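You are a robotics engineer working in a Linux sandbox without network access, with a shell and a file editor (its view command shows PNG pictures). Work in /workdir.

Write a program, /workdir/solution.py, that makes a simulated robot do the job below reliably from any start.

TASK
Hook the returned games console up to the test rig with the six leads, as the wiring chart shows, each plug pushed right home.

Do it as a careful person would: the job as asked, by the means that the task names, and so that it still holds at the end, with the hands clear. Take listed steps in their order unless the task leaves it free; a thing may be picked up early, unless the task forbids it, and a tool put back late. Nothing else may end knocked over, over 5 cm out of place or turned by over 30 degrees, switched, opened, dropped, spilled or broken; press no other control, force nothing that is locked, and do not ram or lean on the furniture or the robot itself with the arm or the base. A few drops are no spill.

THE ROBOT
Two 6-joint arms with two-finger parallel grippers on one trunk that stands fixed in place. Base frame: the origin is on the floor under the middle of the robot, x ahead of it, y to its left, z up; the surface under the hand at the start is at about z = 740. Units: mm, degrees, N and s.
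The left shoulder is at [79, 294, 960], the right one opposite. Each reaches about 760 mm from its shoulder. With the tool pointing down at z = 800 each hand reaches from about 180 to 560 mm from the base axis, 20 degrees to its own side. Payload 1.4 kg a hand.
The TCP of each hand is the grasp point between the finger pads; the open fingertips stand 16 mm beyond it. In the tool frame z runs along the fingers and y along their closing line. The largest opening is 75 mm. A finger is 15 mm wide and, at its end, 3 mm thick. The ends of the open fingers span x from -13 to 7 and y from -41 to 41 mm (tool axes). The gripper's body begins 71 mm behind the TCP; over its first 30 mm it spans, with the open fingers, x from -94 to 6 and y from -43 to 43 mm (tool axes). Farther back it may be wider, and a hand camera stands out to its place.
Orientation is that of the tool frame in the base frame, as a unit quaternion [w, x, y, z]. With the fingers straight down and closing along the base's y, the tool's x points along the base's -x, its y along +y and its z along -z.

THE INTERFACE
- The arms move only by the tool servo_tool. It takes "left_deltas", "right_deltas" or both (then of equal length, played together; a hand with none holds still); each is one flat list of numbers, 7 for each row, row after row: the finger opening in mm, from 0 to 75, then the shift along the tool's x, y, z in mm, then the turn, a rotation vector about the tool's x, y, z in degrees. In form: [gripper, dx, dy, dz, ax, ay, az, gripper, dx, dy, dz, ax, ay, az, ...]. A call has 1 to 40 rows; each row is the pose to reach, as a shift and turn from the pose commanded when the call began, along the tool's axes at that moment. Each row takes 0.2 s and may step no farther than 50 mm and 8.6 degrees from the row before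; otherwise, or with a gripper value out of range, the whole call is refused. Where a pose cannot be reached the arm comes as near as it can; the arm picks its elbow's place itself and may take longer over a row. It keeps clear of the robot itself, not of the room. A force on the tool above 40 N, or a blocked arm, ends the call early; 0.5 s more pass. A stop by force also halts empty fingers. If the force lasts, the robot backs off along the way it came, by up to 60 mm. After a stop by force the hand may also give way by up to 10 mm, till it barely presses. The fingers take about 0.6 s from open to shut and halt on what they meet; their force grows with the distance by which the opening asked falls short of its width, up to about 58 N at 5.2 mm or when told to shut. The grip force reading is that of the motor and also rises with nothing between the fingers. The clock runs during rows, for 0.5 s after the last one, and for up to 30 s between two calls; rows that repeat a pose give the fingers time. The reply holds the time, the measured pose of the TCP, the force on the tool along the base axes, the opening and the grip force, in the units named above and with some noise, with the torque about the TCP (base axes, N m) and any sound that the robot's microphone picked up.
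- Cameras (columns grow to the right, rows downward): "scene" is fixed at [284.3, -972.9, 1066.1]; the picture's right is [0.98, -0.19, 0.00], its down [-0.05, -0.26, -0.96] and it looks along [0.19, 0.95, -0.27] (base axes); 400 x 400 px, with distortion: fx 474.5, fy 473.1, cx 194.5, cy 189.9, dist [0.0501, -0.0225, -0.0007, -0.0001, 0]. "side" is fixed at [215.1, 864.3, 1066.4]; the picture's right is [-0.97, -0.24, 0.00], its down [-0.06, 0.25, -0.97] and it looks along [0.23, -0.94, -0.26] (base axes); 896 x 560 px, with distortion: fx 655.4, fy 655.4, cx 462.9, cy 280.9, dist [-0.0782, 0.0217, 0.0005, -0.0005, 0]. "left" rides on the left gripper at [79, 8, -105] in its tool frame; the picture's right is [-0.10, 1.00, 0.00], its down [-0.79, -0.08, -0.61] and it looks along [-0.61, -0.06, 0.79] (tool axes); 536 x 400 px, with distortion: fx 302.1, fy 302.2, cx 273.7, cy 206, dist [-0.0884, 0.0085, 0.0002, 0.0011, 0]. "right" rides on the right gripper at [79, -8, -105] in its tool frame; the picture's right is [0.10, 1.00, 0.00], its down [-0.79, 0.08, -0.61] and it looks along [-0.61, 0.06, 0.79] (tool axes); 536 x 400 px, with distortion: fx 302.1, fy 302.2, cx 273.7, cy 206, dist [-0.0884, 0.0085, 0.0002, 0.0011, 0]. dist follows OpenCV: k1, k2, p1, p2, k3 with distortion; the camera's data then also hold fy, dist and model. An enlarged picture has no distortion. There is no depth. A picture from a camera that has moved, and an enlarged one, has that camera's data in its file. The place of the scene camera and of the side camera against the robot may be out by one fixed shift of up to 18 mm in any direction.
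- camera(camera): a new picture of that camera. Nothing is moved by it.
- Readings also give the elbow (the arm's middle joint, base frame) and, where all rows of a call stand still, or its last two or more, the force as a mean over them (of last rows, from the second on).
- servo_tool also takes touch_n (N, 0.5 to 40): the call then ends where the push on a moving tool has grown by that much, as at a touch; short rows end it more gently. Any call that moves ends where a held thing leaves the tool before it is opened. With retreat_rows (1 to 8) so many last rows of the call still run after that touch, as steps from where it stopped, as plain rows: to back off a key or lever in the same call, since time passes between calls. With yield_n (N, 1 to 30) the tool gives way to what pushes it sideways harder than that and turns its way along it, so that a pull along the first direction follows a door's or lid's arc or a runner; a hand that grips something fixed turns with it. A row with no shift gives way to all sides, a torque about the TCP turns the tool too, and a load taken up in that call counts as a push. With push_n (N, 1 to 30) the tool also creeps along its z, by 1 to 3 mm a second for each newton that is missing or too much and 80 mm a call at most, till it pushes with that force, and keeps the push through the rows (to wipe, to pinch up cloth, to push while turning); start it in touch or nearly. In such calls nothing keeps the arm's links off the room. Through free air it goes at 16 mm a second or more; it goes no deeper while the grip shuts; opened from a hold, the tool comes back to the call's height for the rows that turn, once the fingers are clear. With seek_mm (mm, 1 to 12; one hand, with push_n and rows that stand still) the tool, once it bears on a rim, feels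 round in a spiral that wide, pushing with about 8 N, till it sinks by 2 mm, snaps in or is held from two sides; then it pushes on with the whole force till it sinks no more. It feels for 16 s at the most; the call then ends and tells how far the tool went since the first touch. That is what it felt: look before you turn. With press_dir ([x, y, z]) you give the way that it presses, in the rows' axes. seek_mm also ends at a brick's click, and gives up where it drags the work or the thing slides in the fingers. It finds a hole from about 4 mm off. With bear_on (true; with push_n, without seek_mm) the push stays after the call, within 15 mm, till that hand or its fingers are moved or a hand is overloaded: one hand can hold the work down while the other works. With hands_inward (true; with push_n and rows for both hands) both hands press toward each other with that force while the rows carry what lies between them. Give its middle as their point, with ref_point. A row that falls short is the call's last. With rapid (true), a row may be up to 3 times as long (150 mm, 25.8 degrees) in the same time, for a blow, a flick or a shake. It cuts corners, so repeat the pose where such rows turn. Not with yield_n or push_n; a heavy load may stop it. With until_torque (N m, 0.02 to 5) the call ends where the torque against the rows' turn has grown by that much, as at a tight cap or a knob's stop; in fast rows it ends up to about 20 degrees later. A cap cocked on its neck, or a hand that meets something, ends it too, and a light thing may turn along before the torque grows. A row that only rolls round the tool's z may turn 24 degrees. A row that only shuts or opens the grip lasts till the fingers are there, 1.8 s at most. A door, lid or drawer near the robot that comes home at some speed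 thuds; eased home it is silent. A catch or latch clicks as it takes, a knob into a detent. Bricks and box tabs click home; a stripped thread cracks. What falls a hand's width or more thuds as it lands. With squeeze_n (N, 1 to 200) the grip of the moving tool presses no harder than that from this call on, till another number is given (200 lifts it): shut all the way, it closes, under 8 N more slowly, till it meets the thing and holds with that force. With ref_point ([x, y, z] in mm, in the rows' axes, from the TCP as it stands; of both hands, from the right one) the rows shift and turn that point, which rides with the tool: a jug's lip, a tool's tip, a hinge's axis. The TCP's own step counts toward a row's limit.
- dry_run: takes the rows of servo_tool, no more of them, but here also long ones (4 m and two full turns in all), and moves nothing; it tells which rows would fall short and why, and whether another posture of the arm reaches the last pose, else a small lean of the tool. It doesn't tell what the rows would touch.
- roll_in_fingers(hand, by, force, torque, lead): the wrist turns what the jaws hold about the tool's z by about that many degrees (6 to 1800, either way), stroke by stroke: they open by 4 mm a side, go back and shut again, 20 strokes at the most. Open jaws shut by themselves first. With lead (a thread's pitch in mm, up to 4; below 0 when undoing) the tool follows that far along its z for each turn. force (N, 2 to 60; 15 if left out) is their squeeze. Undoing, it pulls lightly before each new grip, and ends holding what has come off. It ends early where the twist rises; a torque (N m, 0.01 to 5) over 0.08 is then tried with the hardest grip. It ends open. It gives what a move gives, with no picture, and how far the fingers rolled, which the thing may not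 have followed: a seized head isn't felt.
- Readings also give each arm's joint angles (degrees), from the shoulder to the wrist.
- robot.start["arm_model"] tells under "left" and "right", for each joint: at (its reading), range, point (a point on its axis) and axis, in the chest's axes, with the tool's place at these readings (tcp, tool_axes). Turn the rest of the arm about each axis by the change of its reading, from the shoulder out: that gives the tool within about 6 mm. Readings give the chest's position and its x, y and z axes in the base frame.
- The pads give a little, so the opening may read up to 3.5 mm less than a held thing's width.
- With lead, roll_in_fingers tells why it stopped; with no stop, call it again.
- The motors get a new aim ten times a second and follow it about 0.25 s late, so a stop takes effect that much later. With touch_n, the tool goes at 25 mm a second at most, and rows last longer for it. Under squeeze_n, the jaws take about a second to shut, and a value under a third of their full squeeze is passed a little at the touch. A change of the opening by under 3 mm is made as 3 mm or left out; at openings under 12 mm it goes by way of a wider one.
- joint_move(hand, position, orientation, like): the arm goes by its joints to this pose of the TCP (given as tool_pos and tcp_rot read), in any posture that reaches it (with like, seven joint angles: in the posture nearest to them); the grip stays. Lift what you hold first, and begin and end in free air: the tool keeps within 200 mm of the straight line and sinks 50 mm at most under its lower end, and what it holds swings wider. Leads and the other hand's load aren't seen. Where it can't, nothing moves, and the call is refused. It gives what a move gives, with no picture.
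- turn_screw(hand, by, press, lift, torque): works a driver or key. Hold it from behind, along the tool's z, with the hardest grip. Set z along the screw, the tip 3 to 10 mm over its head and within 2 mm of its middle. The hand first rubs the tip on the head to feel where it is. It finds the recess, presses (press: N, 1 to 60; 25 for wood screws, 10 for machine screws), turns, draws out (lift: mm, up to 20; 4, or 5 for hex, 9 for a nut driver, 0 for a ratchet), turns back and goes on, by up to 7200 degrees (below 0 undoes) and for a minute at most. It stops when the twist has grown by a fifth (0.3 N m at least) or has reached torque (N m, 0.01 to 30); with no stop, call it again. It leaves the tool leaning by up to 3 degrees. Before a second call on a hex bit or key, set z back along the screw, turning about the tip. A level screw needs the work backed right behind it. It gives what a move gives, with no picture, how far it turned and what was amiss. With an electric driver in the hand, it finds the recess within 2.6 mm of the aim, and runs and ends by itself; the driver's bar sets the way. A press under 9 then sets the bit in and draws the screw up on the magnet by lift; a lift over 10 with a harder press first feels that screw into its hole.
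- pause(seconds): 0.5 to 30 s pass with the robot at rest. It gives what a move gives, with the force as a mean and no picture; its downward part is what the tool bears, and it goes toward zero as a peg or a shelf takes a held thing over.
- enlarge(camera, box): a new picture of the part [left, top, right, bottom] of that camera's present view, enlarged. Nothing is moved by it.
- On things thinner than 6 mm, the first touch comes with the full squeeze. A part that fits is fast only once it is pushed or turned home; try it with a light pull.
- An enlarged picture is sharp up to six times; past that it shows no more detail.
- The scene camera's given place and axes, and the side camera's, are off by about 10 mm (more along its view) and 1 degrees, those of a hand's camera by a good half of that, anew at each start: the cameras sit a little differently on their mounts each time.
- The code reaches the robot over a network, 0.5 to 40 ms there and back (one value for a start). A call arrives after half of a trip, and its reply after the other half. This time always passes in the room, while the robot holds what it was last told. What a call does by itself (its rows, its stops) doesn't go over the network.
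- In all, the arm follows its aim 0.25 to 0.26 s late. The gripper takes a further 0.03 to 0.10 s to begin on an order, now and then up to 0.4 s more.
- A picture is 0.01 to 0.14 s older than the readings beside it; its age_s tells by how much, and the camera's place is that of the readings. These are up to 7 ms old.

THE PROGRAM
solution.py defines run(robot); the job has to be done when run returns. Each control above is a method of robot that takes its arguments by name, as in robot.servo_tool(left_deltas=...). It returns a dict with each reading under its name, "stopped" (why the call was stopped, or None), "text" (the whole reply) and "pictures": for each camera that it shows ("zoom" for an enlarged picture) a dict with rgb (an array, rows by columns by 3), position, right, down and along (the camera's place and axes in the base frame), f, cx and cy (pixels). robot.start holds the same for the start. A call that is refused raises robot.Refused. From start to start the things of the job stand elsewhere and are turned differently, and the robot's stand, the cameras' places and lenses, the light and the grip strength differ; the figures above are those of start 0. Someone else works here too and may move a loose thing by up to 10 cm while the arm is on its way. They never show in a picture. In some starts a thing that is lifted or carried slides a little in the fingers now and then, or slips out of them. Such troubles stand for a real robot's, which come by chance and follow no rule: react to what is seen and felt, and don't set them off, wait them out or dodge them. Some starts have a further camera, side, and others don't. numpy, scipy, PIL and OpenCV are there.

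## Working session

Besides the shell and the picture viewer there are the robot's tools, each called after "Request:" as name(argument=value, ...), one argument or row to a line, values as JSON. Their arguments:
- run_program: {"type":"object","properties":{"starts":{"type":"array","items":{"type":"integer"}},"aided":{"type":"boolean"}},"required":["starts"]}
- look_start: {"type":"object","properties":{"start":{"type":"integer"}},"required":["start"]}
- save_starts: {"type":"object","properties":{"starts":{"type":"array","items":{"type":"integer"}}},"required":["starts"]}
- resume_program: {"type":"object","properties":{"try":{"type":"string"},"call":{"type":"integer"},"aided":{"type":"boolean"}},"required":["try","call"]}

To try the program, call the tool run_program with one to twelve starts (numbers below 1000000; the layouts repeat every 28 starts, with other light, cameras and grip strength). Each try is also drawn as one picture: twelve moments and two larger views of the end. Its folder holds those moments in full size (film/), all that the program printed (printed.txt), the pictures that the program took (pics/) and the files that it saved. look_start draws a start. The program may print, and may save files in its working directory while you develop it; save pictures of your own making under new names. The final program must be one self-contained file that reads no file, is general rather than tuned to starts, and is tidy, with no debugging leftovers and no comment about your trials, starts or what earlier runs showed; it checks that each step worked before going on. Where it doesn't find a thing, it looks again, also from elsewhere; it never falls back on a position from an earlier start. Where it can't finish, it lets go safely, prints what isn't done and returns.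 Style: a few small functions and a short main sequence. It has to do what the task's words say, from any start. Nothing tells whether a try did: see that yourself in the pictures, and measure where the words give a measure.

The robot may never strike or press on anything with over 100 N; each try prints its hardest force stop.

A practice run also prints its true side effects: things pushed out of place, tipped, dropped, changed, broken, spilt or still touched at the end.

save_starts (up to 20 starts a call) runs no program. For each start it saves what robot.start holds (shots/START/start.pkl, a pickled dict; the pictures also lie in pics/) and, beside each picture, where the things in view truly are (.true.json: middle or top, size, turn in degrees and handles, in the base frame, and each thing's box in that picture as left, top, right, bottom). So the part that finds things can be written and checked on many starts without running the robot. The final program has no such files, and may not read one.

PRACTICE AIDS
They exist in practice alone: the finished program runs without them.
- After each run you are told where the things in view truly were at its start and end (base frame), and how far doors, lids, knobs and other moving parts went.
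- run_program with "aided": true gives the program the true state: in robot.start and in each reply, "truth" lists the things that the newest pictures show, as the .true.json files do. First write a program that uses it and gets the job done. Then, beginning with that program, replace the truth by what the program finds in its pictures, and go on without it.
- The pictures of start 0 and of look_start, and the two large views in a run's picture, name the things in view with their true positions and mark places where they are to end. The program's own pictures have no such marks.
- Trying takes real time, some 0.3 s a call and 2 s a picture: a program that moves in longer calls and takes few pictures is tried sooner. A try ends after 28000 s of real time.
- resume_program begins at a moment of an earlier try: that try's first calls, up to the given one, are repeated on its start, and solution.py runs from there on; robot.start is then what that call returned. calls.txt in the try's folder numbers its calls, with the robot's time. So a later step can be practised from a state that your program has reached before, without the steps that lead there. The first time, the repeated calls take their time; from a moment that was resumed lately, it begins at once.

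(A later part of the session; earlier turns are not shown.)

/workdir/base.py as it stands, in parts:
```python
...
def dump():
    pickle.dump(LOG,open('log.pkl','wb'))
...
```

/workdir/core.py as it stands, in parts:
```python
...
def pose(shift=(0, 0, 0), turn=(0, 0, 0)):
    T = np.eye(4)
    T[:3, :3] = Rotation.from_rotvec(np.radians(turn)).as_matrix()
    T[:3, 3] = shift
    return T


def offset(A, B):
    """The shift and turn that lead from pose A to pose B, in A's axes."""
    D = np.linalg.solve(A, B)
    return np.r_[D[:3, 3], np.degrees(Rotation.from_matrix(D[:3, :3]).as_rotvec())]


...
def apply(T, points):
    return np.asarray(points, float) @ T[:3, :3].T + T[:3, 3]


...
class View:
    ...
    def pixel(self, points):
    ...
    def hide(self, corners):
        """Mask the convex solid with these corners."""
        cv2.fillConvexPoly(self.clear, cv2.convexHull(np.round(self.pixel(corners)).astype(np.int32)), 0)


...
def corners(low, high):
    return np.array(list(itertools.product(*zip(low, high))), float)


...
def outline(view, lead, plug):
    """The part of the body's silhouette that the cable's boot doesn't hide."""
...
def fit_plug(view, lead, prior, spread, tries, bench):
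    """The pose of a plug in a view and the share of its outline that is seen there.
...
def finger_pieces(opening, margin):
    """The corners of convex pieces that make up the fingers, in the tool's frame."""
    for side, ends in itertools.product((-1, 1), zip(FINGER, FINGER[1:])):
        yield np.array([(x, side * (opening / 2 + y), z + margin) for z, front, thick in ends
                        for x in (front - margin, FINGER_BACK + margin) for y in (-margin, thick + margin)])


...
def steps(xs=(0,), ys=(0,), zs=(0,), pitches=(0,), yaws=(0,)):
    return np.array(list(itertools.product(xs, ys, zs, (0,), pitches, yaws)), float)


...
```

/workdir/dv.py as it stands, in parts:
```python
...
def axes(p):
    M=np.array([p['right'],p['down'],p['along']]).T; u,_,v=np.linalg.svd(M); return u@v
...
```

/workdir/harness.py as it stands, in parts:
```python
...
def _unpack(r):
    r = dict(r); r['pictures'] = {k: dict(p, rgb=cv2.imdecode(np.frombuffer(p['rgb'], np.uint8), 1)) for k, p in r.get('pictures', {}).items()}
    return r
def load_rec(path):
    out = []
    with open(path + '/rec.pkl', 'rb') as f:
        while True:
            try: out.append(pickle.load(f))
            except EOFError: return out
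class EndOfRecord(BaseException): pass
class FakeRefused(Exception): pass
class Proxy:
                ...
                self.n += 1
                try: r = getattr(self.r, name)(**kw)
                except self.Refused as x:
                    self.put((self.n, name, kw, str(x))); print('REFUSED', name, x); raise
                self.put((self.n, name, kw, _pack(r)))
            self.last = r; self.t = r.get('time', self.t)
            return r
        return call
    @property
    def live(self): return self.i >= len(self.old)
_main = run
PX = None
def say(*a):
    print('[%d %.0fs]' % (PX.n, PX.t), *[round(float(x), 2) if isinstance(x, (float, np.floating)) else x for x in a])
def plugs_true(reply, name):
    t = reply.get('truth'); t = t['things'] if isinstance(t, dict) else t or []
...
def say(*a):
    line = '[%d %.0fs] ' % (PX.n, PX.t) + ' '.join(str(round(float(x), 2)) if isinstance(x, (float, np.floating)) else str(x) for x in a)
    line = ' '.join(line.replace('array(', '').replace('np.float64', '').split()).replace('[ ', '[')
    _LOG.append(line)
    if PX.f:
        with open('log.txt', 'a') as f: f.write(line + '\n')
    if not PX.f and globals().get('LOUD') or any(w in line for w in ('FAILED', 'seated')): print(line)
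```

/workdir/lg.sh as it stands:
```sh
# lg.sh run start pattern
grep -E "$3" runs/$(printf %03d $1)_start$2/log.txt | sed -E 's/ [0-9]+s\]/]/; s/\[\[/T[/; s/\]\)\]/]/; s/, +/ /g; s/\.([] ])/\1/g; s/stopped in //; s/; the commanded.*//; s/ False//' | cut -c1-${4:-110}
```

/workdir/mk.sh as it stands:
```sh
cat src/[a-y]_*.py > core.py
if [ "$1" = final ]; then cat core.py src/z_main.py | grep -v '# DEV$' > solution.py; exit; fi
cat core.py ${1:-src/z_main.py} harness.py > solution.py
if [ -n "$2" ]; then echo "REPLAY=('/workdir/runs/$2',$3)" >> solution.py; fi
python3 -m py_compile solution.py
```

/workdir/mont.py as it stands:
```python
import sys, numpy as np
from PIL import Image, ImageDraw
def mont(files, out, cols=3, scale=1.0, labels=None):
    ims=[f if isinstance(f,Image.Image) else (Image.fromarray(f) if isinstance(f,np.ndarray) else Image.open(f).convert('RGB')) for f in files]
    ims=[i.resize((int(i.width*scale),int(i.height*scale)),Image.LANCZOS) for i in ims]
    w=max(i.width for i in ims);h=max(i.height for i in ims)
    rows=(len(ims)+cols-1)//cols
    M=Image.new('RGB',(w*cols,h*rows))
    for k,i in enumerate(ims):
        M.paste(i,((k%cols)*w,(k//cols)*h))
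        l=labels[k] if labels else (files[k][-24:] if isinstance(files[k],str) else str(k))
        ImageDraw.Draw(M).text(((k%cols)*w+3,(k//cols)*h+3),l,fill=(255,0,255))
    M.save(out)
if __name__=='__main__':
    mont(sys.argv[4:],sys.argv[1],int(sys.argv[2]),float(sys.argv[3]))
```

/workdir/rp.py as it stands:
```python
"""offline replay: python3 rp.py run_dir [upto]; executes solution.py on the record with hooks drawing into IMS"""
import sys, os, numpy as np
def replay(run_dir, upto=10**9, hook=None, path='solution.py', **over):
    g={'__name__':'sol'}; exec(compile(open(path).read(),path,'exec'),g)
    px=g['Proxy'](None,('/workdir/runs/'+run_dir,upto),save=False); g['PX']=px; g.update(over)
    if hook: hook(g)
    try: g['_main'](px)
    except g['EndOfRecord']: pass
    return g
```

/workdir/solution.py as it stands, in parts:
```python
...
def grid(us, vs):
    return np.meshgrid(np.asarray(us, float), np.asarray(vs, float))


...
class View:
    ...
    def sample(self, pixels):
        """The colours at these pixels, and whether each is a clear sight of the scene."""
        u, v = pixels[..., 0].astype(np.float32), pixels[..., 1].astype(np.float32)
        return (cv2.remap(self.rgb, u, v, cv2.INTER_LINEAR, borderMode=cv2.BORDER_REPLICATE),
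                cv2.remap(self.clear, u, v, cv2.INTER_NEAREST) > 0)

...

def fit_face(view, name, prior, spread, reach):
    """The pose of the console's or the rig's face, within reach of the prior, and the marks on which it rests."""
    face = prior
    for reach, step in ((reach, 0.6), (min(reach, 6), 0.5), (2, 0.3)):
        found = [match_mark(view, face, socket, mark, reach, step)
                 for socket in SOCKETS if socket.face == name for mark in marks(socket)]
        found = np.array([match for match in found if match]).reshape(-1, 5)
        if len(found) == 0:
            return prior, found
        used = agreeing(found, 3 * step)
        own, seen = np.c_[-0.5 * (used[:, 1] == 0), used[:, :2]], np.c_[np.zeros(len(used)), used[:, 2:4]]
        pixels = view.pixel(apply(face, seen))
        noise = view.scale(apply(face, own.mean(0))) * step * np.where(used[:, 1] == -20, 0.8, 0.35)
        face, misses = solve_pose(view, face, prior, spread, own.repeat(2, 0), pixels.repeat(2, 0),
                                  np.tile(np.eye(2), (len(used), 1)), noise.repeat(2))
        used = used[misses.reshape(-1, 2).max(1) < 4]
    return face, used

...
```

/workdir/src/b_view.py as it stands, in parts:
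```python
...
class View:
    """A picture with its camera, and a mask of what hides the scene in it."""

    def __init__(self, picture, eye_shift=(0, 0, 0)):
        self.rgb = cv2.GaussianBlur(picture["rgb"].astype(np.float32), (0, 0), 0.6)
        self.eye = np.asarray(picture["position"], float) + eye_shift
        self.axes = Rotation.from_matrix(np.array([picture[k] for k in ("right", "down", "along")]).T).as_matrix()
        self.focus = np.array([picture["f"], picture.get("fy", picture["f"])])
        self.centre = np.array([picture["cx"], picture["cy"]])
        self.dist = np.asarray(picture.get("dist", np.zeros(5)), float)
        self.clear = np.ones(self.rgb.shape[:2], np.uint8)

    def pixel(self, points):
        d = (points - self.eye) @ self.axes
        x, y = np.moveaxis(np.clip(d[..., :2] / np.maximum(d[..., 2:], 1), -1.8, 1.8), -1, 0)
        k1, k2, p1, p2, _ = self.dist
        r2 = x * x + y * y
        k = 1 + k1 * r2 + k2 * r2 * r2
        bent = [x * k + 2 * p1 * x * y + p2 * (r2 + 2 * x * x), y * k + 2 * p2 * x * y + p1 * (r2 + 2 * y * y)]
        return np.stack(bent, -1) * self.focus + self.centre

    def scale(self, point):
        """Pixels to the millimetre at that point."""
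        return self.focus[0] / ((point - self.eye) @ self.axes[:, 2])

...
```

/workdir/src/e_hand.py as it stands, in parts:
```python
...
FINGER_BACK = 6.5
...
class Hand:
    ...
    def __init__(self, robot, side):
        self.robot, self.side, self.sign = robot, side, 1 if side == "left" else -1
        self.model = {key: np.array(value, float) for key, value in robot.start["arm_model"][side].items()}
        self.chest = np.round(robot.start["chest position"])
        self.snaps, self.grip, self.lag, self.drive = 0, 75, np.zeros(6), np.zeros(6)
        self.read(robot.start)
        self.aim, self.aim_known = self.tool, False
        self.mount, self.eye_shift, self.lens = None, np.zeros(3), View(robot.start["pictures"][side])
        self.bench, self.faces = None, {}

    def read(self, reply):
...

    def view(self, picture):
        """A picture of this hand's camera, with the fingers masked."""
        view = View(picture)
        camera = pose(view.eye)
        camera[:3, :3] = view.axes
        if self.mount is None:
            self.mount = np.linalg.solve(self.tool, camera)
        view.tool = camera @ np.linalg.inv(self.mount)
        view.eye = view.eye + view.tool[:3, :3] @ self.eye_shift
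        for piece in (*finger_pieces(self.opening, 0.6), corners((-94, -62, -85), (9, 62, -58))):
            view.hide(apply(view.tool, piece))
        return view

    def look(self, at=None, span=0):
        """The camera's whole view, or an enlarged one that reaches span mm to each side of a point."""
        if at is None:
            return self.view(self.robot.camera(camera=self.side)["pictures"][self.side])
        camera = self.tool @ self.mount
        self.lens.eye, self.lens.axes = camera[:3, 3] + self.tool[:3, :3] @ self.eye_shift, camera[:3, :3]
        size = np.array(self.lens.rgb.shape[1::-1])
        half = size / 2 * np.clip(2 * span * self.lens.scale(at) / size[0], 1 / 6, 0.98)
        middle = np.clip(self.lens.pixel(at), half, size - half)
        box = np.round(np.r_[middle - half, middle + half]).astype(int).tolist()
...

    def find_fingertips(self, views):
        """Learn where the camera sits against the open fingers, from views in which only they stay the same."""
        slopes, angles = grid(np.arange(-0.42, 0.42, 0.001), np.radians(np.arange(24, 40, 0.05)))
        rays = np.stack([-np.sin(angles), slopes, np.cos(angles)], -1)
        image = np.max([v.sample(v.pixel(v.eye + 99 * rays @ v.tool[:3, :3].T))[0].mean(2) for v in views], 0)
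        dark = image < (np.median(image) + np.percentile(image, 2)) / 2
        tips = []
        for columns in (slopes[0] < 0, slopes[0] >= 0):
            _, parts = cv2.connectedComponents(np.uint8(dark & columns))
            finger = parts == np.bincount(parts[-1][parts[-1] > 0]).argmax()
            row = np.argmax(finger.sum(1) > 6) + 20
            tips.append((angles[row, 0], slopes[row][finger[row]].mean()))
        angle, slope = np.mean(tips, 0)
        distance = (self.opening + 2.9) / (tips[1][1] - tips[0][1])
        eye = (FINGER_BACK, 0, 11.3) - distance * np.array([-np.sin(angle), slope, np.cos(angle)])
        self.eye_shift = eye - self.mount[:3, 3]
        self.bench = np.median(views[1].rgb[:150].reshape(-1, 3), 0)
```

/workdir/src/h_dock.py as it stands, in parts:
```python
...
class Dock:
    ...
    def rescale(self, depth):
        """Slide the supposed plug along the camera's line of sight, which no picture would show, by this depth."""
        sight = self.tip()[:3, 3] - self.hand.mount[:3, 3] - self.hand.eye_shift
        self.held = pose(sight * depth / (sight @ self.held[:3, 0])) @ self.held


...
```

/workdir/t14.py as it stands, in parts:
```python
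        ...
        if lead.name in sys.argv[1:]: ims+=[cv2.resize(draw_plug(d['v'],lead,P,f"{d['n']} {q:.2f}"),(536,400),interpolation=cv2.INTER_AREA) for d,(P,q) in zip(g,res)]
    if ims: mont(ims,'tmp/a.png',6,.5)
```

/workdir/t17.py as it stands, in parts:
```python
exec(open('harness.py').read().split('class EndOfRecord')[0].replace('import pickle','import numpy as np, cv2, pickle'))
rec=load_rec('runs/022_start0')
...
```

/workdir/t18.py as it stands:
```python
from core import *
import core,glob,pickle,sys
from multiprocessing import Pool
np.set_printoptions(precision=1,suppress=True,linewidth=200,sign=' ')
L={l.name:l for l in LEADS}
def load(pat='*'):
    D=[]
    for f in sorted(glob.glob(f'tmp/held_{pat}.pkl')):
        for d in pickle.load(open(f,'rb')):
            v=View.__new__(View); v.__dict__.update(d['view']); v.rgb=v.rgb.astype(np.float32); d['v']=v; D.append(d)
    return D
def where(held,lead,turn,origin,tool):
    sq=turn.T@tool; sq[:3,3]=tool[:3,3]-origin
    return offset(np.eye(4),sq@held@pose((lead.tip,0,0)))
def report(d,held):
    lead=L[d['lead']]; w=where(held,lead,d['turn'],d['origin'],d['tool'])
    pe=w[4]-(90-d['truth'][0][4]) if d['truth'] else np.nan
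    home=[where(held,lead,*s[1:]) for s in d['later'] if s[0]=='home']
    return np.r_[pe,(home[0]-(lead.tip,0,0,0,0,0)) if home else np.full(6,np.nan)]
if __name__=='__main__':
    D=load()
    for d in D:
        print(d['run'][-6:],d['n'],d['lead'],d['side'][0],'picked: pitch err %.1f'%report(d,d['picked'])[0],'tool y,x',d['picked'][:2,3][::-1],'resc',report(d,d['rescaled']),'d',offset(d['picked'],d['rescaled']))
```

```bash
cd /workdir; cat > t19.py <<'E'
from t18 import *
from mont import mont
import time
def mask(d,margin=0.3):
    v=d['v']; v.clear=np.ones_like(v.clear)
    for piece in finger_pieces(d['opening'],margin): v.hide(apply(v.tool,piece))
def fit(d,prior,spread,tries):
    v=d['v']; P,q=fit_plug(v,L[d['lead']],v.tool@prior,spread,tries,d['bench']); return np.linalg.solve(v.tool,P),q
def rescale(held,lead,eye,depth):
    sight=apply(held,(lead.tip,0,0))-eye; return pose(sight*depth/(sight@held[:3,0]))@held
def one(d):
    lead=L[d['lead']]; v=d['v']; mask(d); eye=apply(np.linalg.inv(v.tool),v.eye)
    h0,q0=fit(d,d['picked'],(5,1,2,8,2.5,1.5),steps(np.arange(-9,9.1,1),pitches=(-6,-3,0,3,6)))
    tipx=lambda h:(np.linalg.solve(d['rescaled'],h))[0,3]
    h1=rescale(h0,lead,eye,-tipx(h0))
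    h2,q2=fit(d,h1,(1,1,3,3,6,1.5),steps())
    return h0,q0,h1,h2,q2,tipx(h0)
def inn(d,h):
    s=[where(h,L[d['lead']],*s[1:]) for s in d['later'] if s[0]=='in']
    return s[-1][1:3] if s else np.full(2,np.nan)
def draw(d,h):
    v=d['v']; im=(255*(v.rgb/255)**.8).astype(np.uint8).copy(); im[(cv2.morphologyEx(v.clear,cv2.MORPH_GRADIENT,np.ones((2,2)))>0)]=(0,255,255); P=v.tool@h
    for u in v.pixel(apply(P,outline(v,L[d['lead']],P)[0])): cv2.circle(im,tuple((u*16).astype(int).tolist()),18,(255,0,255),-1,cv2.LINE_AA,4)
    return cv2.resize(im,(536,400),interpolation=cv2.INTER_AREA)[20:320,130:410]
if __name__=='__main__':
    cv2.setNumThreads(1); D=load(); R=Pool(2).map(one,D); ims=[]; S=[]
    for d,(h0,q0,h1,h2,q2,dx) in zip(D,R):
        S.append([report(d,d['picked'])[0],report(d,h0)[0],report(d,h2)[0],*inn(d,d['rescaled']),*inn(d,h2)])
        print(d['run'][-1:],d['n'],d['lead'],'q %.2f dx %.1f'%(q0,dx),'pe',np.array(S[-1][:3]),'in old/new',np.array(S[-1][3:]),'d',offset(d['picked'],h2))
        mask(d); ims.append(draw(d,h2))
    print(np.nanmean(S,0).round(2).tolist(),np.nanstd(S,0).round(2).tolist())
    mont(ims[:10],'tmp/a.png',5,1.1)
E
python3 t19.py
```

```text
0 81 red q 0.75 dx 4.9 pe [-1.  -3.4 -1. ] in old/new [-0.4  1.4 -0.2  1.2] d [ 1.  -0.4  0.9 -3.   0.1  1.8]
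0 247 blue q 0.83 dx 1.1 pe [ 0.3 -0.6 -0.1] in old/new [ 1.2 -0.4 -0.1 -0.9] d [-0.7  0.4 -0.1  0.7 -0.4 -1. ]
0 311 blue q 0.94 dx -0.8 pe [ 0.3  0.3 -0.1] in old/new [ 1.4  1.2 -0.1  0.7] d [ 1.4  0.2 -0.3  0.4 -0.4 -0.9]
0 370 yellow q 0.80 dx -0.4 pe [ nan  nan  nan] in old/new [ 1.7  1.4 -0.2  0.5] d [ 1.6  0.4  0.3  1.6  0.1 -1.6]
0 539 green q 0.81 dx 0.8 pe [ 0.5  0.2  0.3] in old/new [-0.4 -0.2 -1.9  0. ] d [-1.1 -0.9  0.1  2.1 -0.3 -1.6]
0 587 green q 0.62 dx 0.8 pe [ 0.7  0.1  0.2] in old/new [-0.4  0.8 -1.6  0.5] d [ 0.5 -0.8 -0.3 -1.7 -0.5 -0.2]
0 638 white q 0.93 dx 0.2 pe [-0.7 -0.9 -0.8] in old/new [ 0.9  0.3 -0.2 -0.1] d [-1.1  0.3  0.1  0.2 -0.1  0.2]
0 697 white q 0.78 dx 4.2 pe [ 3.3  4.   0.7] in old/new [ nan  nan  nan  nan] d [ 2.2  0.1  3.4  0.  -2.6 -1.8]
0 742 black q 0.81 dx 1.9 pe [ 1.7  1.1  1.6] in old/new [-0.2 -0.   0.  -0.6] d [-0.9  0.5  0.1 -1.5 -0.1 -1.5]
0 789 black q 0.66 dx 2.4 pe [ 0.5 -0.3 -0.3] in old/new [-0.7  0.8 -1.3  0.4] d [-1.6 -0.6  0.7  0.  -0.8  1.4]
0 841 red q 0.84 dx 5.0 pe [-0.3 -3.5 -1.1] in old/new [ nan  nan  nan  nan] d [ 0.5  0.1 -0.4  0.5 -0.8  2.3]
0 892 yellow q 0.73 dx 0.1 pe [ nan  nan  nan] in old/new [-0.   0.6 -0.3  0.3] d [ 0.5  0.3 -0.4  2.2 -0.2 -0.9]
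2 80 blue q 0.86 dx 1.0 pe [ 0.5 -0.4 -0.1] in old/new [ 0.9 -0.2  0.6 -0.6] d [ 2.   0.8 -0.1  2.2 -0.6 -0.8]
2 134 blue q 0.84 dx 1.8 pe [ 1.  -0.5  0.3] in old/new [ 0.3  0.4  0.5  0.1] d [ 2.2  0.6 -0.2 -0.1 -0.7 -1. ]
2 188 red q 0.82 dx 3.5 pe [-0.6 -2.4 -0.9] in old/new [-0.2  0.2 -0.4 -0.3] d [ 0.5 -0.6  0.4 -0.3 -0.3 -0. ]
2 239 red q 0.84 dx 4.0 pe [ 0.3 -1.1  0.3] in old/new [-0.2  0.5 -0.6  0.2] d [ 1.  -0.7  0.1 -0.2  0.   0.1]
8 79 blue q 0.91 dx 2.1 pe [ 0.5 -1.7 -1. ] in old/new [ 0.3  0.2  0.3 -0.3] d [ 3.1  0.6  0.2  0.3 -1.5 -0.3]
8 134 blue q 0.83 dx 1.5 pe [ 0.5 -0.8 -0.3] in old/new [ 0.6  0.2  0.6 -0.2] d [-0.2  0.6 -1.3 -0.9 -0.8 -0.4]
8 178 red q 0.80 dx 5.5 pe [ 0.3 -2.3  0.3] in old/new [-0.5  0.2 -0.7  0.1] d [-0.3 -0.4 -0.  -1.5  0.   1.3]
8 230 red q 0.81 dx 5.7 pe [ 0.3 -2.2  0. ] in old/new [-0.1  0.5 -0.6  0.1] d [ 0.8 -0.3 -0.8 -0.8 -0.3  0.7]
8 276 green q 0.64 dx 1.2 pe [ 0.6  0.1 -1.4] in old/new [-0.5 -0.1 -1.3  0.5] d [-1.4 -1.3  0.1 -0.8 -2.1  0.4]
8 325 green q 0.73 dx -0.3 pe [ 0.8  0.6  0.2] in old/new [-0.3  0.5  0.4 -0. ] d [ 1.  -0.  -0.8 -3.7 -0.7  0.9]
8 380 yellow q 0.81 dx 0.9 pe [ nan  nan  nan] in old/new [ nan  nan  nan  nan] d [-1.3  1.4 -1.2 -0.8 -1.1  1.7]
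8 431 black q 0.73 dx 2.2 pe [ 1.4  0.4  1.4] in old/new [-0.5  0.9 -1.8  0.2] d [-1.5 -1.3  0.2 -0.8  0.1 -0.4]
8 483 black q 0.89 dx 2.4 pe [-0.6 -0.5  0.8] in old/new [-0.6 -0.3  0.1 -0.4] d [-3.5  0.4  0.2 -1.4  1.4  0.3]
9 98 blue q 0.83 dx -1.1 pe [ 0.6 -0.8 -1.3] in old/new [ 0.2  0.5 -0.1  0.3] d [ 3.1  0.2 -0.8 -1.3 -1.9 -1.9]
9 144 blue q 0.84 dx -1.4 pe [ 0.4  0.4 -0.3] in old/new [-0.1  0.4  0.   0.2] d [ 2.4  0.4 -1.2 -1.1 -0.7 -1.5]
9 200 black q 0.81 dx 1.4 pe [ 1.7  0.7  1.5] in old/new [-0.   0.3  1.3 -0.5] d [-2.1  0.8  0.3 -2.4 -0.2  0.9]
9 257 black q 0.81 dx 2.4 pe [ 2.6 -0.4  0.6] in old/new [-0.3  0.7  1.7 -0.1] d [-6.6  1.1  3.6 -1.7 -2.1  1.9]
9 336 yellow q 0.67 dx 0.5 pe [ nan  nan  nan] in old/new [ nan  nan  nan  nan] d [ 0.8  0.3  0.4 -1.3 -0.1 -2. ]
9 484 yellow q 0.74 dx 2.9 pe [ nan  nan  nan] in old/new [ nan  nan  nan  nan] d [-1.4  0.6 -0.1 -0.   0.6 -0.7]
9 572 white q 0.76 dx -2.3 pe [ 0.8 -0.5 -1.7] in old/new [ 0.3  0.1  0.1  0.1] d [ 3.1  0.2 -1.4 -0.3 -2.5 -1.7]
[0.61, -0.53, -0.08, 0.09, 0.4, -0.22, 0.05] [0.92, 1.47, 0.86, 0.63, 0.47, 0.84, 0.44]
```

View /workdir/tmp/a.png

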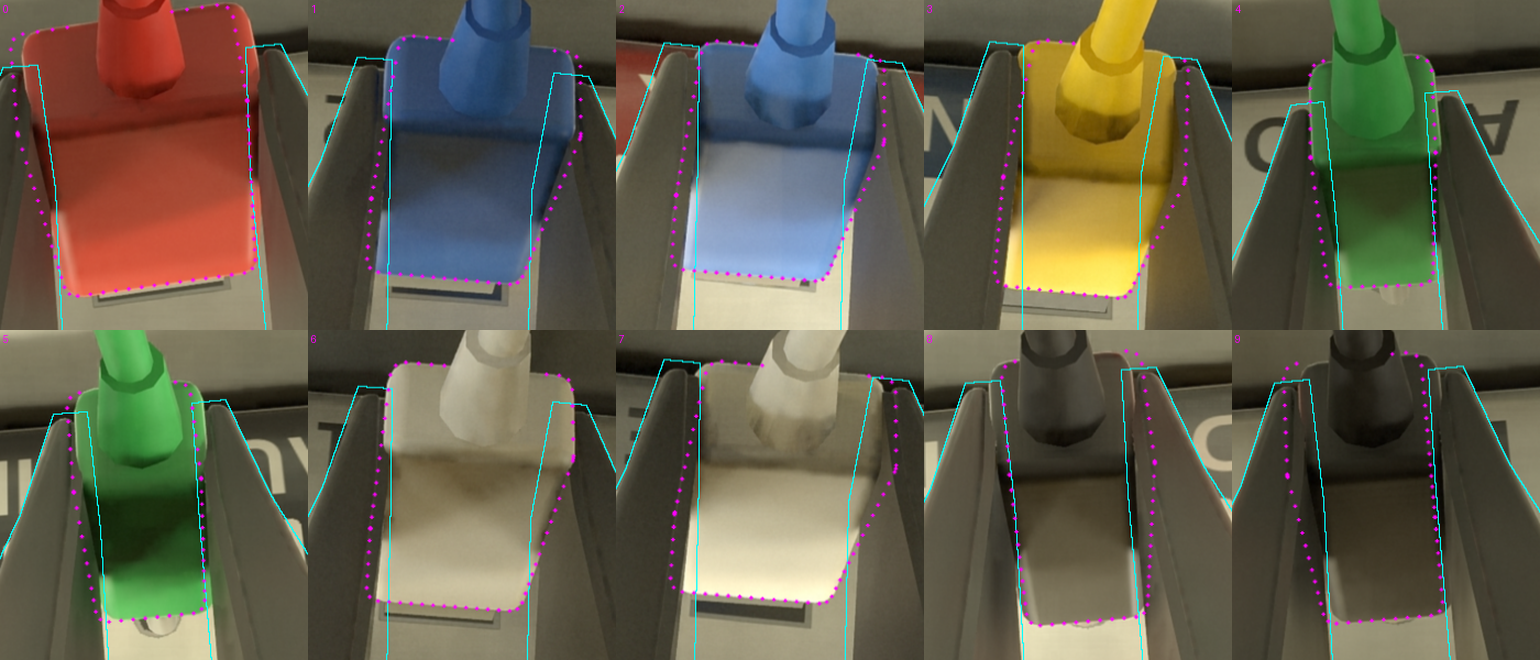

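```bash
cd /workdir; python3 - <<'E'
p='src/e_hand.py'; s=open(p).read()
s=s.replace('''        self.mount, self.eye_shift, self.lens = None, np.zeros(3), View(robot.start["pictures"][side])
''','''        self.lens = View(robot.start["pictures"][side])
        self.told_mount = self.mount = None
''')
a=s.index('    def view(self'); b=s.index('    def find_fingertips')
s=s[:a]+'''    def view(self, picture):
        """A picture of this hand's camera, with the fingers masked."""
        view = View(picture)
        if self.mount is None:
            self.told_mount = self.mount = np.linalg.solve(self.tool, view.camera)
        view.tool = view.camera @ np.linalg.inv(self.told_mount)
        view.camera = view.tool @ self.mount
        for piece in (*finger_pieces(self.opening, 0.3), corners((-94, -62, -85), (9, 62, -58))):
            view.hide(apply(view.tool, piece))
        return view

    def look(self, at=None, span=0):
        """The camera's whole view, or an enlarged one that reaches span mm to each side of a point."""
        if at is None:
            return self.view(self.robot.camera(camera=self.side)["pictures"][self.side])
        self.lens.camera, size = self.tool @ self.mount, np.array(self.lens.rgb.shape[1::-1])
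        half = size / 2 * np.clip(2 * span * self.lens.scale(at) / size[0], 1 / 6, 0.98)
        middle = np.clip(self.lens.pixel(at), half, size - half)
        box = np.round(np.r_[middle - half, middle + half]).astype(int).tolist()
        return self.view(self.robot.enlarge(camera=self.side, box=box)["pictures"]["zoom"])

'''+s[b:]
s=s.replace('''        angle, slope = np.mean(tips, 0)
        distance = (self.opening + 2.9) / (tips[1][1] - tips[0][1])
        eye = (FINGER_BACK, 0, 11.3) - distance * np.array([-np.sin(angle), slope, np.cos(angle)])
        self.eye_shift = eye - self.mount[:3, 3]
''','''        (angle, slope), (skew, spread) = np.mean(tips, 0), np.subtract(tips[1], tips[0])
        sight = np.array([-np.sin(angle), slope, np.cos(angle)])
        self.mount = pose(turn=-np.degrees(skew / spread) * sight) @ self.mount
        self.mount[:3, 3] = (FINGER_BACK, 0, 11.3) - sight * (self.opening + 2.9) / spread
        say('camera roll', -np.degrees(skew / spread), self.mount[:3, 3] - self.told_mount[:3, 3])  # DEV
''')
open(p,'w').write(s)
p='src/b_view.py'; s=open(p).read()
s=s.replace('''    def __init__(self, picture, eye_shift=(0, 0, 0)):''','''    def __init__(self, picture):''')
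s=s.replace('''        self.eye = np.asarray(picture["position"], float) + eye_shift
        self.axes = Rotation.from_matrix(np.array([picture[k] for k in ("right", "down", "along")]).T).as_matrix()
''','''        axes = Rotation.from_matrix(np.array([picture[k] for k in ("right", "down", "along")]).T)
        self.camera = pose(picture["position"], np.degrees(axes.as_rotvec()))
''')
s=s.replace('''    def pixel(self, points):
        d = (points - self.eye) @ self.axes
''','''    @property
    def eye(self):
        return self.camera[:3, 3]

    def pixel(self, points):
        d = (points - self.eye) @ self.camera[:3, :3]
''').replace('(point - self.eye) @ self.axes[:, 2]','(point - self.eye) @ self.camera[:3, 2]')
open(p,'w').write(s)
p='src/h_dock.py'; s=open(p).read()
s=s.replace(" - self.hand.eye_shift","")
open(p,'w').write(s)
E
sh mk.sh; cat > t20.py <<'E'
from rp import *
import pickle
out={}
for st in (0,2,8,9):
    g=replay(f'022_start{st}',upto=32); L=[l for l in g['_LOG'] if 'camera roll' in l]; print(st,L)
    for side,l in zip(('left','right'),L): out[f'022_start{st}',side]=float(l.split()[4])
pickle.dump(out,open('tmp/roll.pkl','wb'))
E
python3 t20.py
python3 - <<'E'
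s=open('/workdir/t18.py').read()
s=s.replace("v.__dict__.update(d['view']);","v.__dict__.update(d['view']); fixcam(v);")
s=s.replace("def load(","""def fixcam(v):
    if 'camera' not in v.__dict__: v.camera=pose(v.__dict__['eye']); v.camera[:3,:3]=v.axes
def load(""")
open('/workdir/t18.py','w').write(s)
s=open('/workdir/t19.py').read()
s=s.replace("(5,1,2,8,2.5,1.5)","(5,.2,1.5,8,2,.3)").replace("(1,1,3,3,6,1.5)","(1,.2,3,4,5,.3)")
s=s.replace("'d',offset(d['picked'],h2))","'d',offset(d['picked'],h2),'cam roll %.1f'%RO[d['run'],d['side']])").replace("if __name__","RO=pickle.load(open('tmp/roll.pkl','rb'))\nif __name__")
open('/workdir/t19.py','w').write(s)
E
python3 t19.py
```

```text
0 ['[7 4s] camera roll 0.35 [0.3 -5.4 2. ]', '[31 24s] camera roll -0.08 [3. -7. 7.5]']
2 ['[7 4s] camera roll -0.0 [6.2 2. -1.1]', '[32 26s] camera roll -0.34 [-2.7 1.5 2. ]']
8 ['[7 4s] camera roll 0.65 [10. -0.2 -1.9]', '[31 24s] camera roll 0.1 [7.3 0.4 -16.7]']
9 ['[7 4s] camera roll -0.1 [6.3 0.8 -12.5]', '[31 24s] camera roll -0.45 [3.5 4.9 -2.8]']
0 81 red q 0.86 dx 0.8 pe [-1.  -1.2 -0.7] in old/new [-0.4  1.4 -0.3  1.3] d [ 0.5 -0.1  1.1 -4.2  0.3 -0.1] cam roll 0.3
0 247 blue q 0.96 dx -0.9 pe [ 0.3  0.4  0.1] in old/new [ 1.2 -0.4 -0.2 -0.6] d [-1.3  0.2  0.1  0.6 -0.3 -0. ] cam roll -0.1
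0 311 blue q 0.95 dx -1.6 pe [ 0.3  0.7  0.1] in old/new [ 1.4  1.2  0.   0.8] d [ 1.2  0.3 -0.3  0.7 -0.2 -0.2] cam roll -0.1
0 370 yellow q 0.74 dx -1.1 pe [ nan  nan  nan] in old/new [ 1.7  1.4 -0.   0.7] d [ 1.2  0.2  0.5  0.6  0.  -0.1] cam roll -0.1
0 539 green q 0.77 dx -0.0 pe [ 0.5  0.5  0.4] in old/new [-0.4 -0.2 -0.4 -0. ] d [-1.2  0.2  0.2 -2.  -0.2 -0. ] cam roll 0.3
0 587 green q 0.74 dx 0.0 pe [ 0.7  0.7  0.7] in old/new [-0.4  0.8 -0.7  0.3] d [ 0.3  0.1 -0.3 -1.2 -0.  -0. ] cam roll 0.3
0 638 white q 0.96 dx -0.5 pe [-0.7 -0.5 -0.7] in old/new [ 0.9  0.3 -0.4  0. ] d [-1.2  0.2  0.1  0.1 -0.  -0. ] cam roll -0.1
0 697 white q 0.76 dx 2.0 pe [ 3.3  4.8  1. ] in old/new [ nan  nan  nan  nan] d [ 1.6  0.   3.6  0.  -2.3 -0.1] cam roll -0.1
0 742 black q 0.80 dx 1.8 pe [ 1.7  1.2  2.2] in old/new [-0.2 -0.  -0.  -0.8] d [-0.8  0.2 -0.  -1.8  0.5 -0.1] cam roll 0.3
0 789 black q 0.72 dx 2.2 pe [ 0.5 -0.1  1. ] in old/new [-0.7  0.8 -0.8 -0. ] d [-1.4  0.1  0.5 -0.8  0.4 -0.1] cam roll 0.3
0 841 red q 0.80 dx 5.0 pe [-0.3 -3.5 -1.4] in old/new [ nan  nan  nan  nan] d [ 0.9 -0.5 -0.6  0.9 -1.1  0.8] cam roll 0.3
0 892 yellow q 0.75 dx -0.5 pe [ nan  nan  nan] in old/new [-0.   0.6 -0.3  0.5] d [ 0.3  0.1 -0.3  0.1 -0.6 -0. ] cam roll -0.1
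2 80 blue q 0.64 dx 1.0 pe [ 0.5 -0.4 -0.1] in old/new [ 0.9 -0.2  0.5 -0.6] d [ 2.1  0.7 -0.1  1.6 -0.6 -0.6] cam roll -0.3
2 134 blue q 0.73 dx 0.4 pe [ 1.   0.2  0.1] in old/new [ 0.3  0.4  0.5 -0.1] d [ 2.6  0.5 -0.3  1.4 -0.9 -0.2] cam roll -0.3
2 188 red q 0.80 dx 2.1 pe [-0.6 -1.6 -0.8] in old/new [-0.2  0.2 -0.2 -0.3] d [ 0.4 -0.5  0.5 -1.1 -0.1  0.3] cam roll -0.0
2 239 red q 0.70 dx 2.5 pe [ 0.3 -0.5  0.2] in old/new [-0.2  0.5 -0.5  0.1] d [ 1.3 -0.5 -0.  -1.2 -0.1 -0. ] cam roll -0.0
8 79 blue q 0.76 dx 0.0 pe [ 0.5 -0.6 -1.1] in old/new [ 0.3  0.2  0.2 -0.3] d [ 3.1  0.5  0.3 -0.2 -1.5 -0.4] cam roll 0.1
8 134 blue q 0.86 dx -0.2 pe [ 0.5  0.  -0.3] in old/new [ 0.6  0.2  0.5 -0.2] d [-0.3  0.6 -1.3  0.6 -0.7 -0.2] cam roll 0.1
8 178 red q 0.73 dx 1.8 pe [ 0.3 -0.4 -0. ] in old/new [-0.5  0.2 -0.9 -0.2] d [ 0.4 -0.5 -0.3 -0.8 -0.3  0.5] cam roll 0.7
8 230 red q 0.68 dx 4.3 pe [ 0.3 -1.6 -0.1] in old/new [-0.1  0.5 -0.7  0.2] d [ 0.7 -0.4 -0.7 -2.  -0.4  0.3] cam roll 0.7
8 276 green q 0.71 dx 0.7 pe [ 0.6  0.1  0.4] in old/new [-0.5 -0.1  0.1 -0. ] d [-1.4  0.2 -0.1 -1.9 -0.3 -0. ] cam roll 0.7
8 325 green q 0.62 dx -0.4 pe [ 0.8  0.4 -0. ] in old/new [-0.3  0.5  0.3  0.2] d [ 0.9  0.1 -0.7 -0.9 -0.9 -0. ] cam roll 0.7
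8 380 yellow q 0.81 dx -0.4 pe [ nan  nan  nan] in old/new [ nan  nan  nan  nan] d [-1.5 -0.  -1.1  0.3 -0.6 -0.1] cam roll 0.1
8 431 black q 0.85 dx 2.2 pe [ 1.4  0.9  1.9] in old/new [-0.5  0.9 -0.3  0.1] d [-1.5  0.2  0.1 -1.6  0.5 -0.1] cam roll 0.7
8 483 black q 0.79 dx 2.6 pe [-0.6 -0.6  1. ] in old/new [-0.6 -0.3 -0.1 -0.5] d [-3.4  0.2  0.2 -1.5  1.6 -0.1] cam roll 0.7
9 98 blue q 0.71 dx -0.1 pe [ 0.6 -1.1 -1.5] in old/new [ 0.2  0.5  0.4  0.1] d [ 3.5  0.5 -0.9 -0.6 -2.1 -0.6] cam roll -0.5
9 144 blue q 0.82 dx -0.8 pe [ 0.4  0.3 -0.5] in old/new [-0.1  0.4  0.2 -0. ] d [ 2.9  0.5 -1.4 -0.6 -0.9 -0.3] cam roll -0.5
9 200 black q 0.83 dx 1.5 pe [ 1.7  0.7  1.5] in old/new [-0.   0.3  0.6 -0.4] d [-2.1  0.2  0.3 -1.6 -0.2 -0. ] cam roll -0.1
9 257 black q 0.49 dx 3.6 pe [ 2.6  0.2  0.7] in old/new [-0.3  0.7  0.6 -0.1] d [-6.7  0.3  3.6 -2.6 -1.9  0.1] cam roll -0.1
9 336 yellow q 0.74 dx 1.4 pe [ nan  nan  nan] in old/new [ nan  nan  nan  nan] d [ 1.   0.3  0.4 -0.1 -0.4 -0.2] cam roll -0.5
9 484 yellow q 0.86 dx 1.4 pe [ nan  nan  nan] in old/new [ nan  nan  nan  nan] d [-1.3  0.1 -0.2  0.5  0.8 -0.1] cam roll -0.5
9 572 white q 0.74 dx -2.7 pe [ 0.8 -0.4 -1.8] in old/new [ 0.3  0.1  0.6 -0.1] d [ 3.6  0.5 -1.5 -0.6 -2.6 -0.6] cam roll -0.5
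[0.61, -0.04, 0.08, 0.09, 0.4, -0.05, 0.0] [0.92, 1.35, 0.96, 0.63, 0.47, 0.45, 0.45]
```

```bash
cd /workdir; for x in 0:205 0:702 0:854 0:938 0:973 8:392 8:531 9:297 9:350 9:404 9:504 9:618; do s=${x%:*}; n=${x#*:}; sh lg.sh 22 $s 'face|line|at \[' | awk -F'[][]' -v n=$n '$2>=n-6 && $2<=n' | grep -E 'face' | tail -2 | tr '\n' ' '; echo; done; ls runs/022_start0/pics | head -5; cat > pv.py <<'E'
"""pv.py cols scale run.start:calls : raw pictures from the record"""
exec(open('harness.py').read().split('class EndOfRecord')[0].replace('import pickle','import numpy as np, cv2, pickle'))
import sys
from mont import mont
ims=[];lab=[]
for a in sys.argv[3:]:
    run,calls=a.split(':'); r,s=run.split('.'); rec=load_rec(f'runs/{int(r):03d}_start{s}')
    for n in eval(calls+','):
        while not (isinstance(rec[n][3],dict) and rec[n][1] in('camera','enlarge')): n-=1
        p=list(_unpack(rec[n][3])['pictures'].values())[0]; im=(255*(p['rgb']/255)**.8).astype(np.uint8)
        ims.append(cv2.resize(im,(536,400),interpolation=cv2.INTER_AREA)[::-1,::-1].copy()); lab.append(f'{run}:{n}')
mont(ims,'tmp/a.png',int(sys.argv[1]),float(sys.argv[2]),lab)
E
python3 pv.py 4 0.72 22.0:205,702,854,938,973 22.8:392,531 22.9:297,350,404,504,618
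```

```text
[199] face [3.7 1.9 2.1 0.1 -0.6 0.4] 18 0 [205] face [0 -0 0 -0 0 -0] 0 0 
[699] face [-0 0.3 1.6 0.1 0 0.2] 6 1 [702] face [-0.3 -0.1 -0.9 0.1 0.2 -0.1] 5 0 
[852] face [-0 0.3 -0.3 0 0.1 -0 ] 6 0 [854] face [4 2.1 1.9 0.1 -0.3 0.4] 5 0 
[936] face [5.3 1.4 1.3 2.6 -1 -1.2] 6 1 [938] face [1.2 0.1 1.7 -0.9 -0 0.1] 2 0 
[971] face [1.1 3.5 3.1 2.7 -2 -0.2] 7 0 [973] face [2.1 0 0.1 -0 -0.6 -0.3] 5 0 
[390] face [-0 -0.1 0.1 -0 -0 0 ] 7 0 [392] face [-7.3 2 -0.3 1.5 0.5 -6.4] 4 1 
[529] face [14.5 9.1 2.3 0.1 -1.4 2.5] 6 0 [531] face [-2.6 -1.3 4.6 3.2 1.9 2.1] 4 0 
[291] face [-0.9 1.7 1.4 0.2 0 0.2] 15 0 [297] face [0 0 0 0 -0 0] 0 0 
[348] face [0.2 0.1 0.2 -0 0 0 ] 9 0 [350] face [4.4 0.8 0.9 -0 -0.7 0.7] 5 0 
[404] face [0.4 -6.4 -7.6 1.9 7.4 -1 ] 4 0 
[502] face [-0.3 -0 0 0 0.1 0 ] 8 0 [504] face [-3.9 1.1 -4.7 2.2 -1.4 -4.8] 3 1 
[616] face [-2.2 -2 -3.8 -0.4 2.2 0.4] 7 0 [618] face [0.1 0.3 0.7 -0 -0.1 0 ] 5 0 
000_left.json
000_left.png
000_right.json
000_right.png
000_scene.json
```

View /workdir/tmp/a.png

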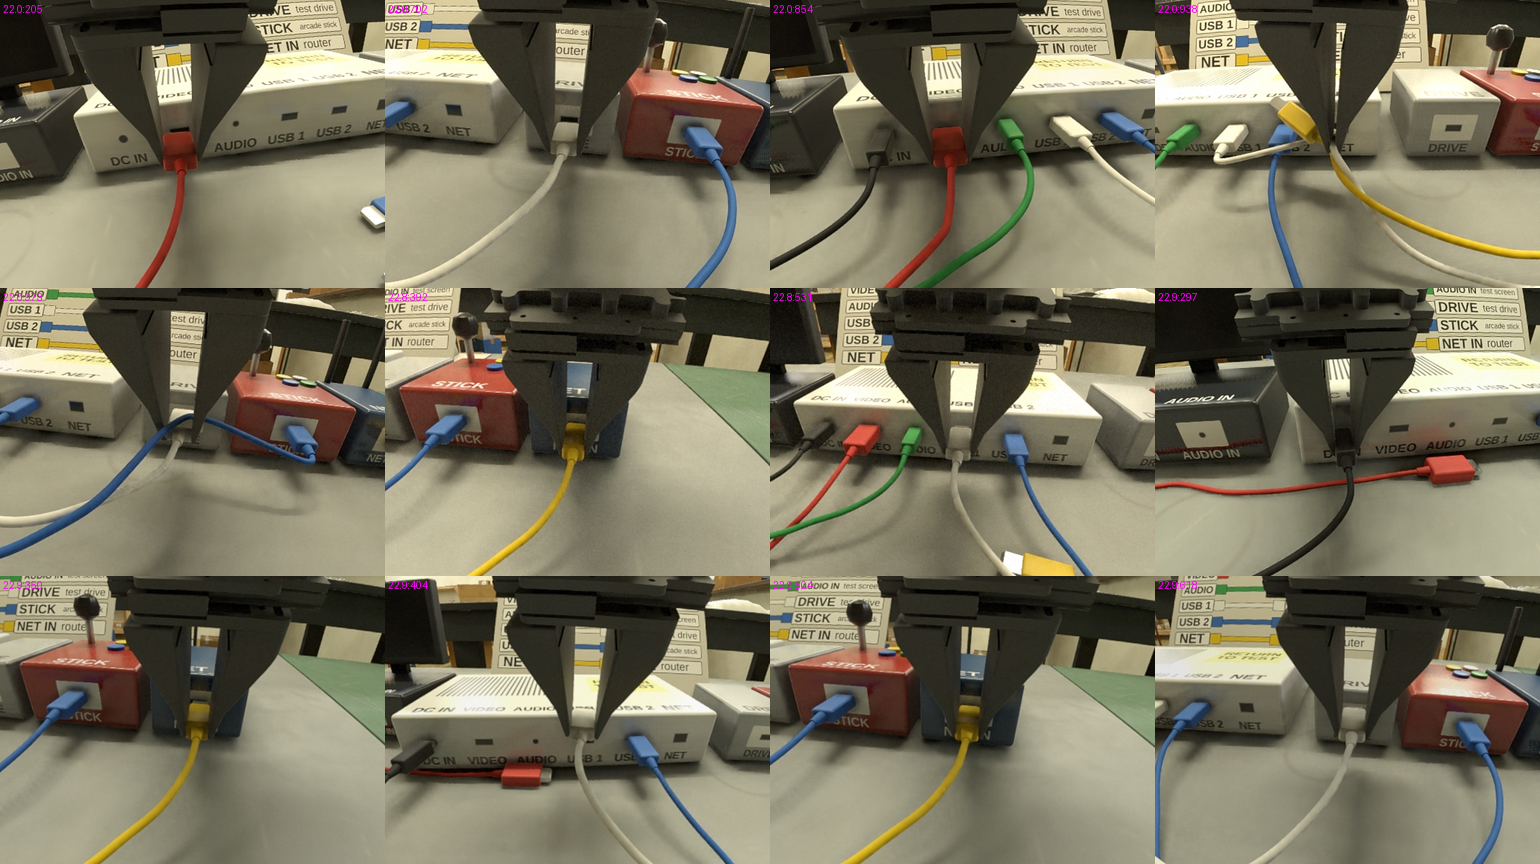

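```bash
cd /workdir; w(){ sh lg.sh 22 $1 '.' 150 | awk -F'[][]' -v a=$2 -v b=$3 '$2>=a && $2<=b'; echo; }; w 2 278 313; w 8 545 556; w 9 60 60;  w 9 366 372; w 9 420 426
```

```text
[278] white [(1.74 451 -522 -90) (1.28 448 -157 89)]
[278] == white USB 1
[278] hold [(0 0 25 42)]
[281] plug [449.8 -159.7 745.6] 90.46 [-3.8 0.7 0.6 -1.8 1.1 0.5] 0.8
[281] hold [(0 0 25 40)]
[282] line [-0.3 -1.2 1.3] [0.2 -0.6 0.7 -0.9 0.1 0.3]
[283] plug [449.3 -159.6 745.6] 90.64 [0 0.6 0 -0.1 0.5 0.2] 0.9
[283] hold [(0 0 25 40)]
[284] line [0.9 1.3 -0.8] [-0 -0.6 0.6 -0.3 -0.1 -0.1]
[285] line [-1.5 -0.4 -2.2] [0 -1 0.7 -0.5 0.2 0.1]
[286] line [0.8 -0.4 2.8] [0.1 -0.4 0.4 -0.4 0.2 0.1]
[287] plug [448.9 -160 745.5] 90.73 [-0.4 0.3 -0.1 0.4 -0.3 0.1] 0.98
[288] down [0.1 -0.1 3.1]
[289] width -1.2
[290] STOP row 4 (right hand): the held thing left the tool
[290] FAILED white the arm was stopped
[309] black [(1.23 328 381 100) (0.74 538 199 89) (0.74 528 -64 89) (0.66 528 83 -80)]
[309] == black DC IN
[309] FAILED black the fingers can't get at the plug
[312] STOP None ['left hand out of reach approached as far as the arm can: row 4 (row 4: joint 4 at its end (1 is at the shoulder); short by 11.0 mm a

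[552] yellow [(1.94 428 -98 75) (1.32 562 -461 0) (0.25 452 -444 155) (0.25 394 -383 -95)]
[552] == yellow NET IN
[552] FAILED yellow the fingers can't get at the plug
[555] STOP None ['right hand out of reach approached as far as the arm can: row 4 (row 4: joint 4 at its end (1 is at the shoulder); short by 6.0 mm a

[60] red [(1.47 524 422 89) (0.6 532 -29 -85)]
[60] == red VIDEO
[60] FAILED red the fingers can't get at the plug

[368] green [(2.09 382 -30 -105) (1.76 392 340 105) (1.32 410 257 85) (0.94 413 173 -85)]
[368] == green AUDIO
[368] hold [(0 0 25 101)]
[371] plug [377.5 -26.3 755.7] -111.47 [-10.5 0.3 9.7 1.9 2.7 -1.5] 0.82
[371] hold [(0 0 25 102)]
[372] line [-22.9 10.8 2.4] [0 -0.4 -0.4 3.2 -0.5 0 ]
[372] FAILED green the hand is held back

[422] red [(1.88 524 424 89) (0.35 512 -44 -80)]
[422] == red VIDEO
[422] hold [(12 0 25 4)]
[425] plug [498.9 -58.9 751.1] -84.73 [0.6 -0 5.1 -0.9 3.4 0.3] 0.55
[425] hold [(6 0 25 7)]
[426] line [-13.1 5.7 19.1] [-0.1 1.1 0.1 1.7 -0.2 -0.6]
[426] FAILED red the hand is held back
```

```bash
cd /workdir; cat > t21.py <<'E'
from rp import *
import pickle,cv2
from multiprocessing import Pool
def one(run):
    cv2.setNumThreads(1); out=[]
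    def hook(g):
        of=g['fit_face']; H=g['Hand']
        def fit(v,name,*a):
            r=of(v,name,*a)
            if len(r[1])>=15 and a[-1]>=8: out.append((run,g['PX'].n,name,r[0],len(r[1]),dict(v.__dict__,rgb=v.rgb.astype(np.float16))))
            return r
        g['fit_face']=fit
    try: replay(run,hook=hook,path='tmp/old22.py')
    except Exception as e: print(repr(e)[:80])
    return out
if __name__=='__main__':
    R=sum(Pool(2).map(one,['022_start0','022_start8','022_start9','022_start2']),[]); pickle.dump(R,open('tmp/faces.pkl','wb')); print([(r[0][-1],r[1],r[2][0],r[4]) for r in R])
E
cp runs/022_start0/solution.py tmp/old22.py; python3 t21.py | grep -v FAILED
cat > t22.py <<'E'
from t18 import *
from mont import mont
R=pickle.load(open('tmp/faces.pkl','rb'))
def view(d):
    v=View.__new__(View); v.__dict__.update(d); fixcam(v); v.rgb=v.rgb.astype(np.float32); return v
def rect(v,face,ys,xs,z):
    Y,X=grid(ys,xs); c,seen=v.sample(v.pixel(apply(face,np.stack([X,Y,0*X+z],-1)))); c[~seen]=0; return (255*(c/255)**.8).astype(np.uint8)
if __name__=='__main__':
    ims=[]
    for r in R:
        if r[0][-1] in '0' and r[1]<40:
            y0=0 if r[2]=='console' else 310 if r[1]<20 else -310
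            ims.append(rect(view(r[5]),r[3],np.arange(y0+170,y0-170,-.25),np.arange(50,-10,-.25),22))
    mont(ims,'tmp/a.png',1,1)
E
python3 t22.py
```

```text
FakeRefused('it found no way there; nothing moved')
[624 830s] seated 4
[980 1425s] seated 8
FakeRefused('it found no way there; nothing moved')
[('0', 9, 'r', 21), ('0', 11, 'c', 18), ('0', 33, 'r', 19), ('0', 35, 'c', 19), ('0', 74, 'c', 19), ('0', 76, 'c', 19), ('0', 96, 'c', 18), ('0', 98, 'c', 17), ('0', 100, 'c', 17), ('0', 102, 'c', 17), ('0', 104, 'c', 18), ('0', 106, 'c', 18), ('0', 108, 'c', 18), ('0', 110, 'c', 17), ('0', 112, 'c', 19), ('0', 127, 'c', 18), ('0', 129, 'c', 18), ('0', 131, 'c', 18), ('0', 133, 'c', 19), ('0', 156, 'c', 17), ('0', 158, 'c', 18), ('0', 160, 'c', 18), ('0', 162, 'c', 19), ('0', 182, 'c', 18), ('0', 184, 'c', 18), ('0', 186, 'c', 18), ('0', 188, 'c', 19), ('0', 199, 'c', 18), ('0', 240, 'c', 19), ('0', 242, 'c', 16), ('0', 256, 'c', 15), ('0', 266, 'c', 15), ('0', 275, 'c', 15), ('0', 277, 'c', 15), ('0', 306, 'r', 16), ('0', 308, 'r', 16), ('0', 321, 'r', 16), ('0', 323, 'r', 16), ('0', 325, 'r', 16), ('0', 327, 'r', 16), ('0', 329, 'r', 16), ('0', 331, 'r', 16), ('0', 333, 'r', 17), ('0', 534, 'c', 18), ('0', 536, 'c', 17), ('0', 551, 'c', 17), ('0', 553, 'c', 19), ('0', 734, 'r', 16), ('0', 736, 'r', 15), ('0', 752, 'r', 15), ('8', 9, 'r', 21), ('8', 11, 'c', 22), ('8', 33, 'r', 20), ('8', 35, 'c', 20), ('8', 74, 'c', 19), ('8', 76, 'c', 19), ('8', 92, 'c', 17), ('8', 94, 'c', 16), ('8', 96, 'c', 16), ('8', 125, 'r', 16), ('8', 127, 'r', 16), ('8', 141, 'r', 16), ('8', 143, 'r', 16), ('8', 173, 'c', 16), ('8', 175, 'c', 16), ('8', 191, 'c', 15), ('8', 224, 'r', 18), ('8', 226, 'r', 18), ('8', 237, 'r', 18), ('8', 239, 'r', 18), ('8', 241, 'r', 19), ('8', 273, 'c', 15),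 ('8', 290, 'c', 15), ('9', 9, 'r', 21), ('9', 11, 'c', 15), ('9', 33, 'r', 21), ('9', 35, 'c', 21), ('9', 93, 'c', 21), ('9', 95, 'c', 19), ('9', 108, 'c', 17), ('9', 110, 'c', 16), ('9', 139, 'r', 16), ('9', 141, 'r', 16), ('9', 154, 'r', 16), ('9', 156, 'r', 16), ('9', 158, 'r', 16), ('9', 160, 'r', 16), ('9', 191, 'r', 21), ('9', 193, 'r', 19), ('9', 215, 'r', 16), ('9', 217, 'r', 16), ('9', 247, 'c', 15), ('9', 291, 'c', 15), ('9', 586, 'c', 15), ('2', 9, 'r', 27), ('2', 11, 'c', 21), ('2', 34, 'r', 21), ('2', 36, 'c', 19), ('2', 75, 'c', 19), ('2', 77, 'c', 18), ('2', 95, 'c', 15), ('2', 97, 'c', 15), ('2', 128, 'r', 16), ('2', 130, 'r', 16), ('2', 149, 'r', 16), ('2', 151, 'r', 16), ('2', 153, 'r', 16), ('2', 183, 'c', 16), ('2', 185, 'c', 16), ('2', 234, 'r', 19), ('2', 236, 'r', 19), ('2', 255, 'r', 19), ('2', 257, 'r', 19), ('2', 259, 'r', 19), ('2', 261, 'r', 19)]
```

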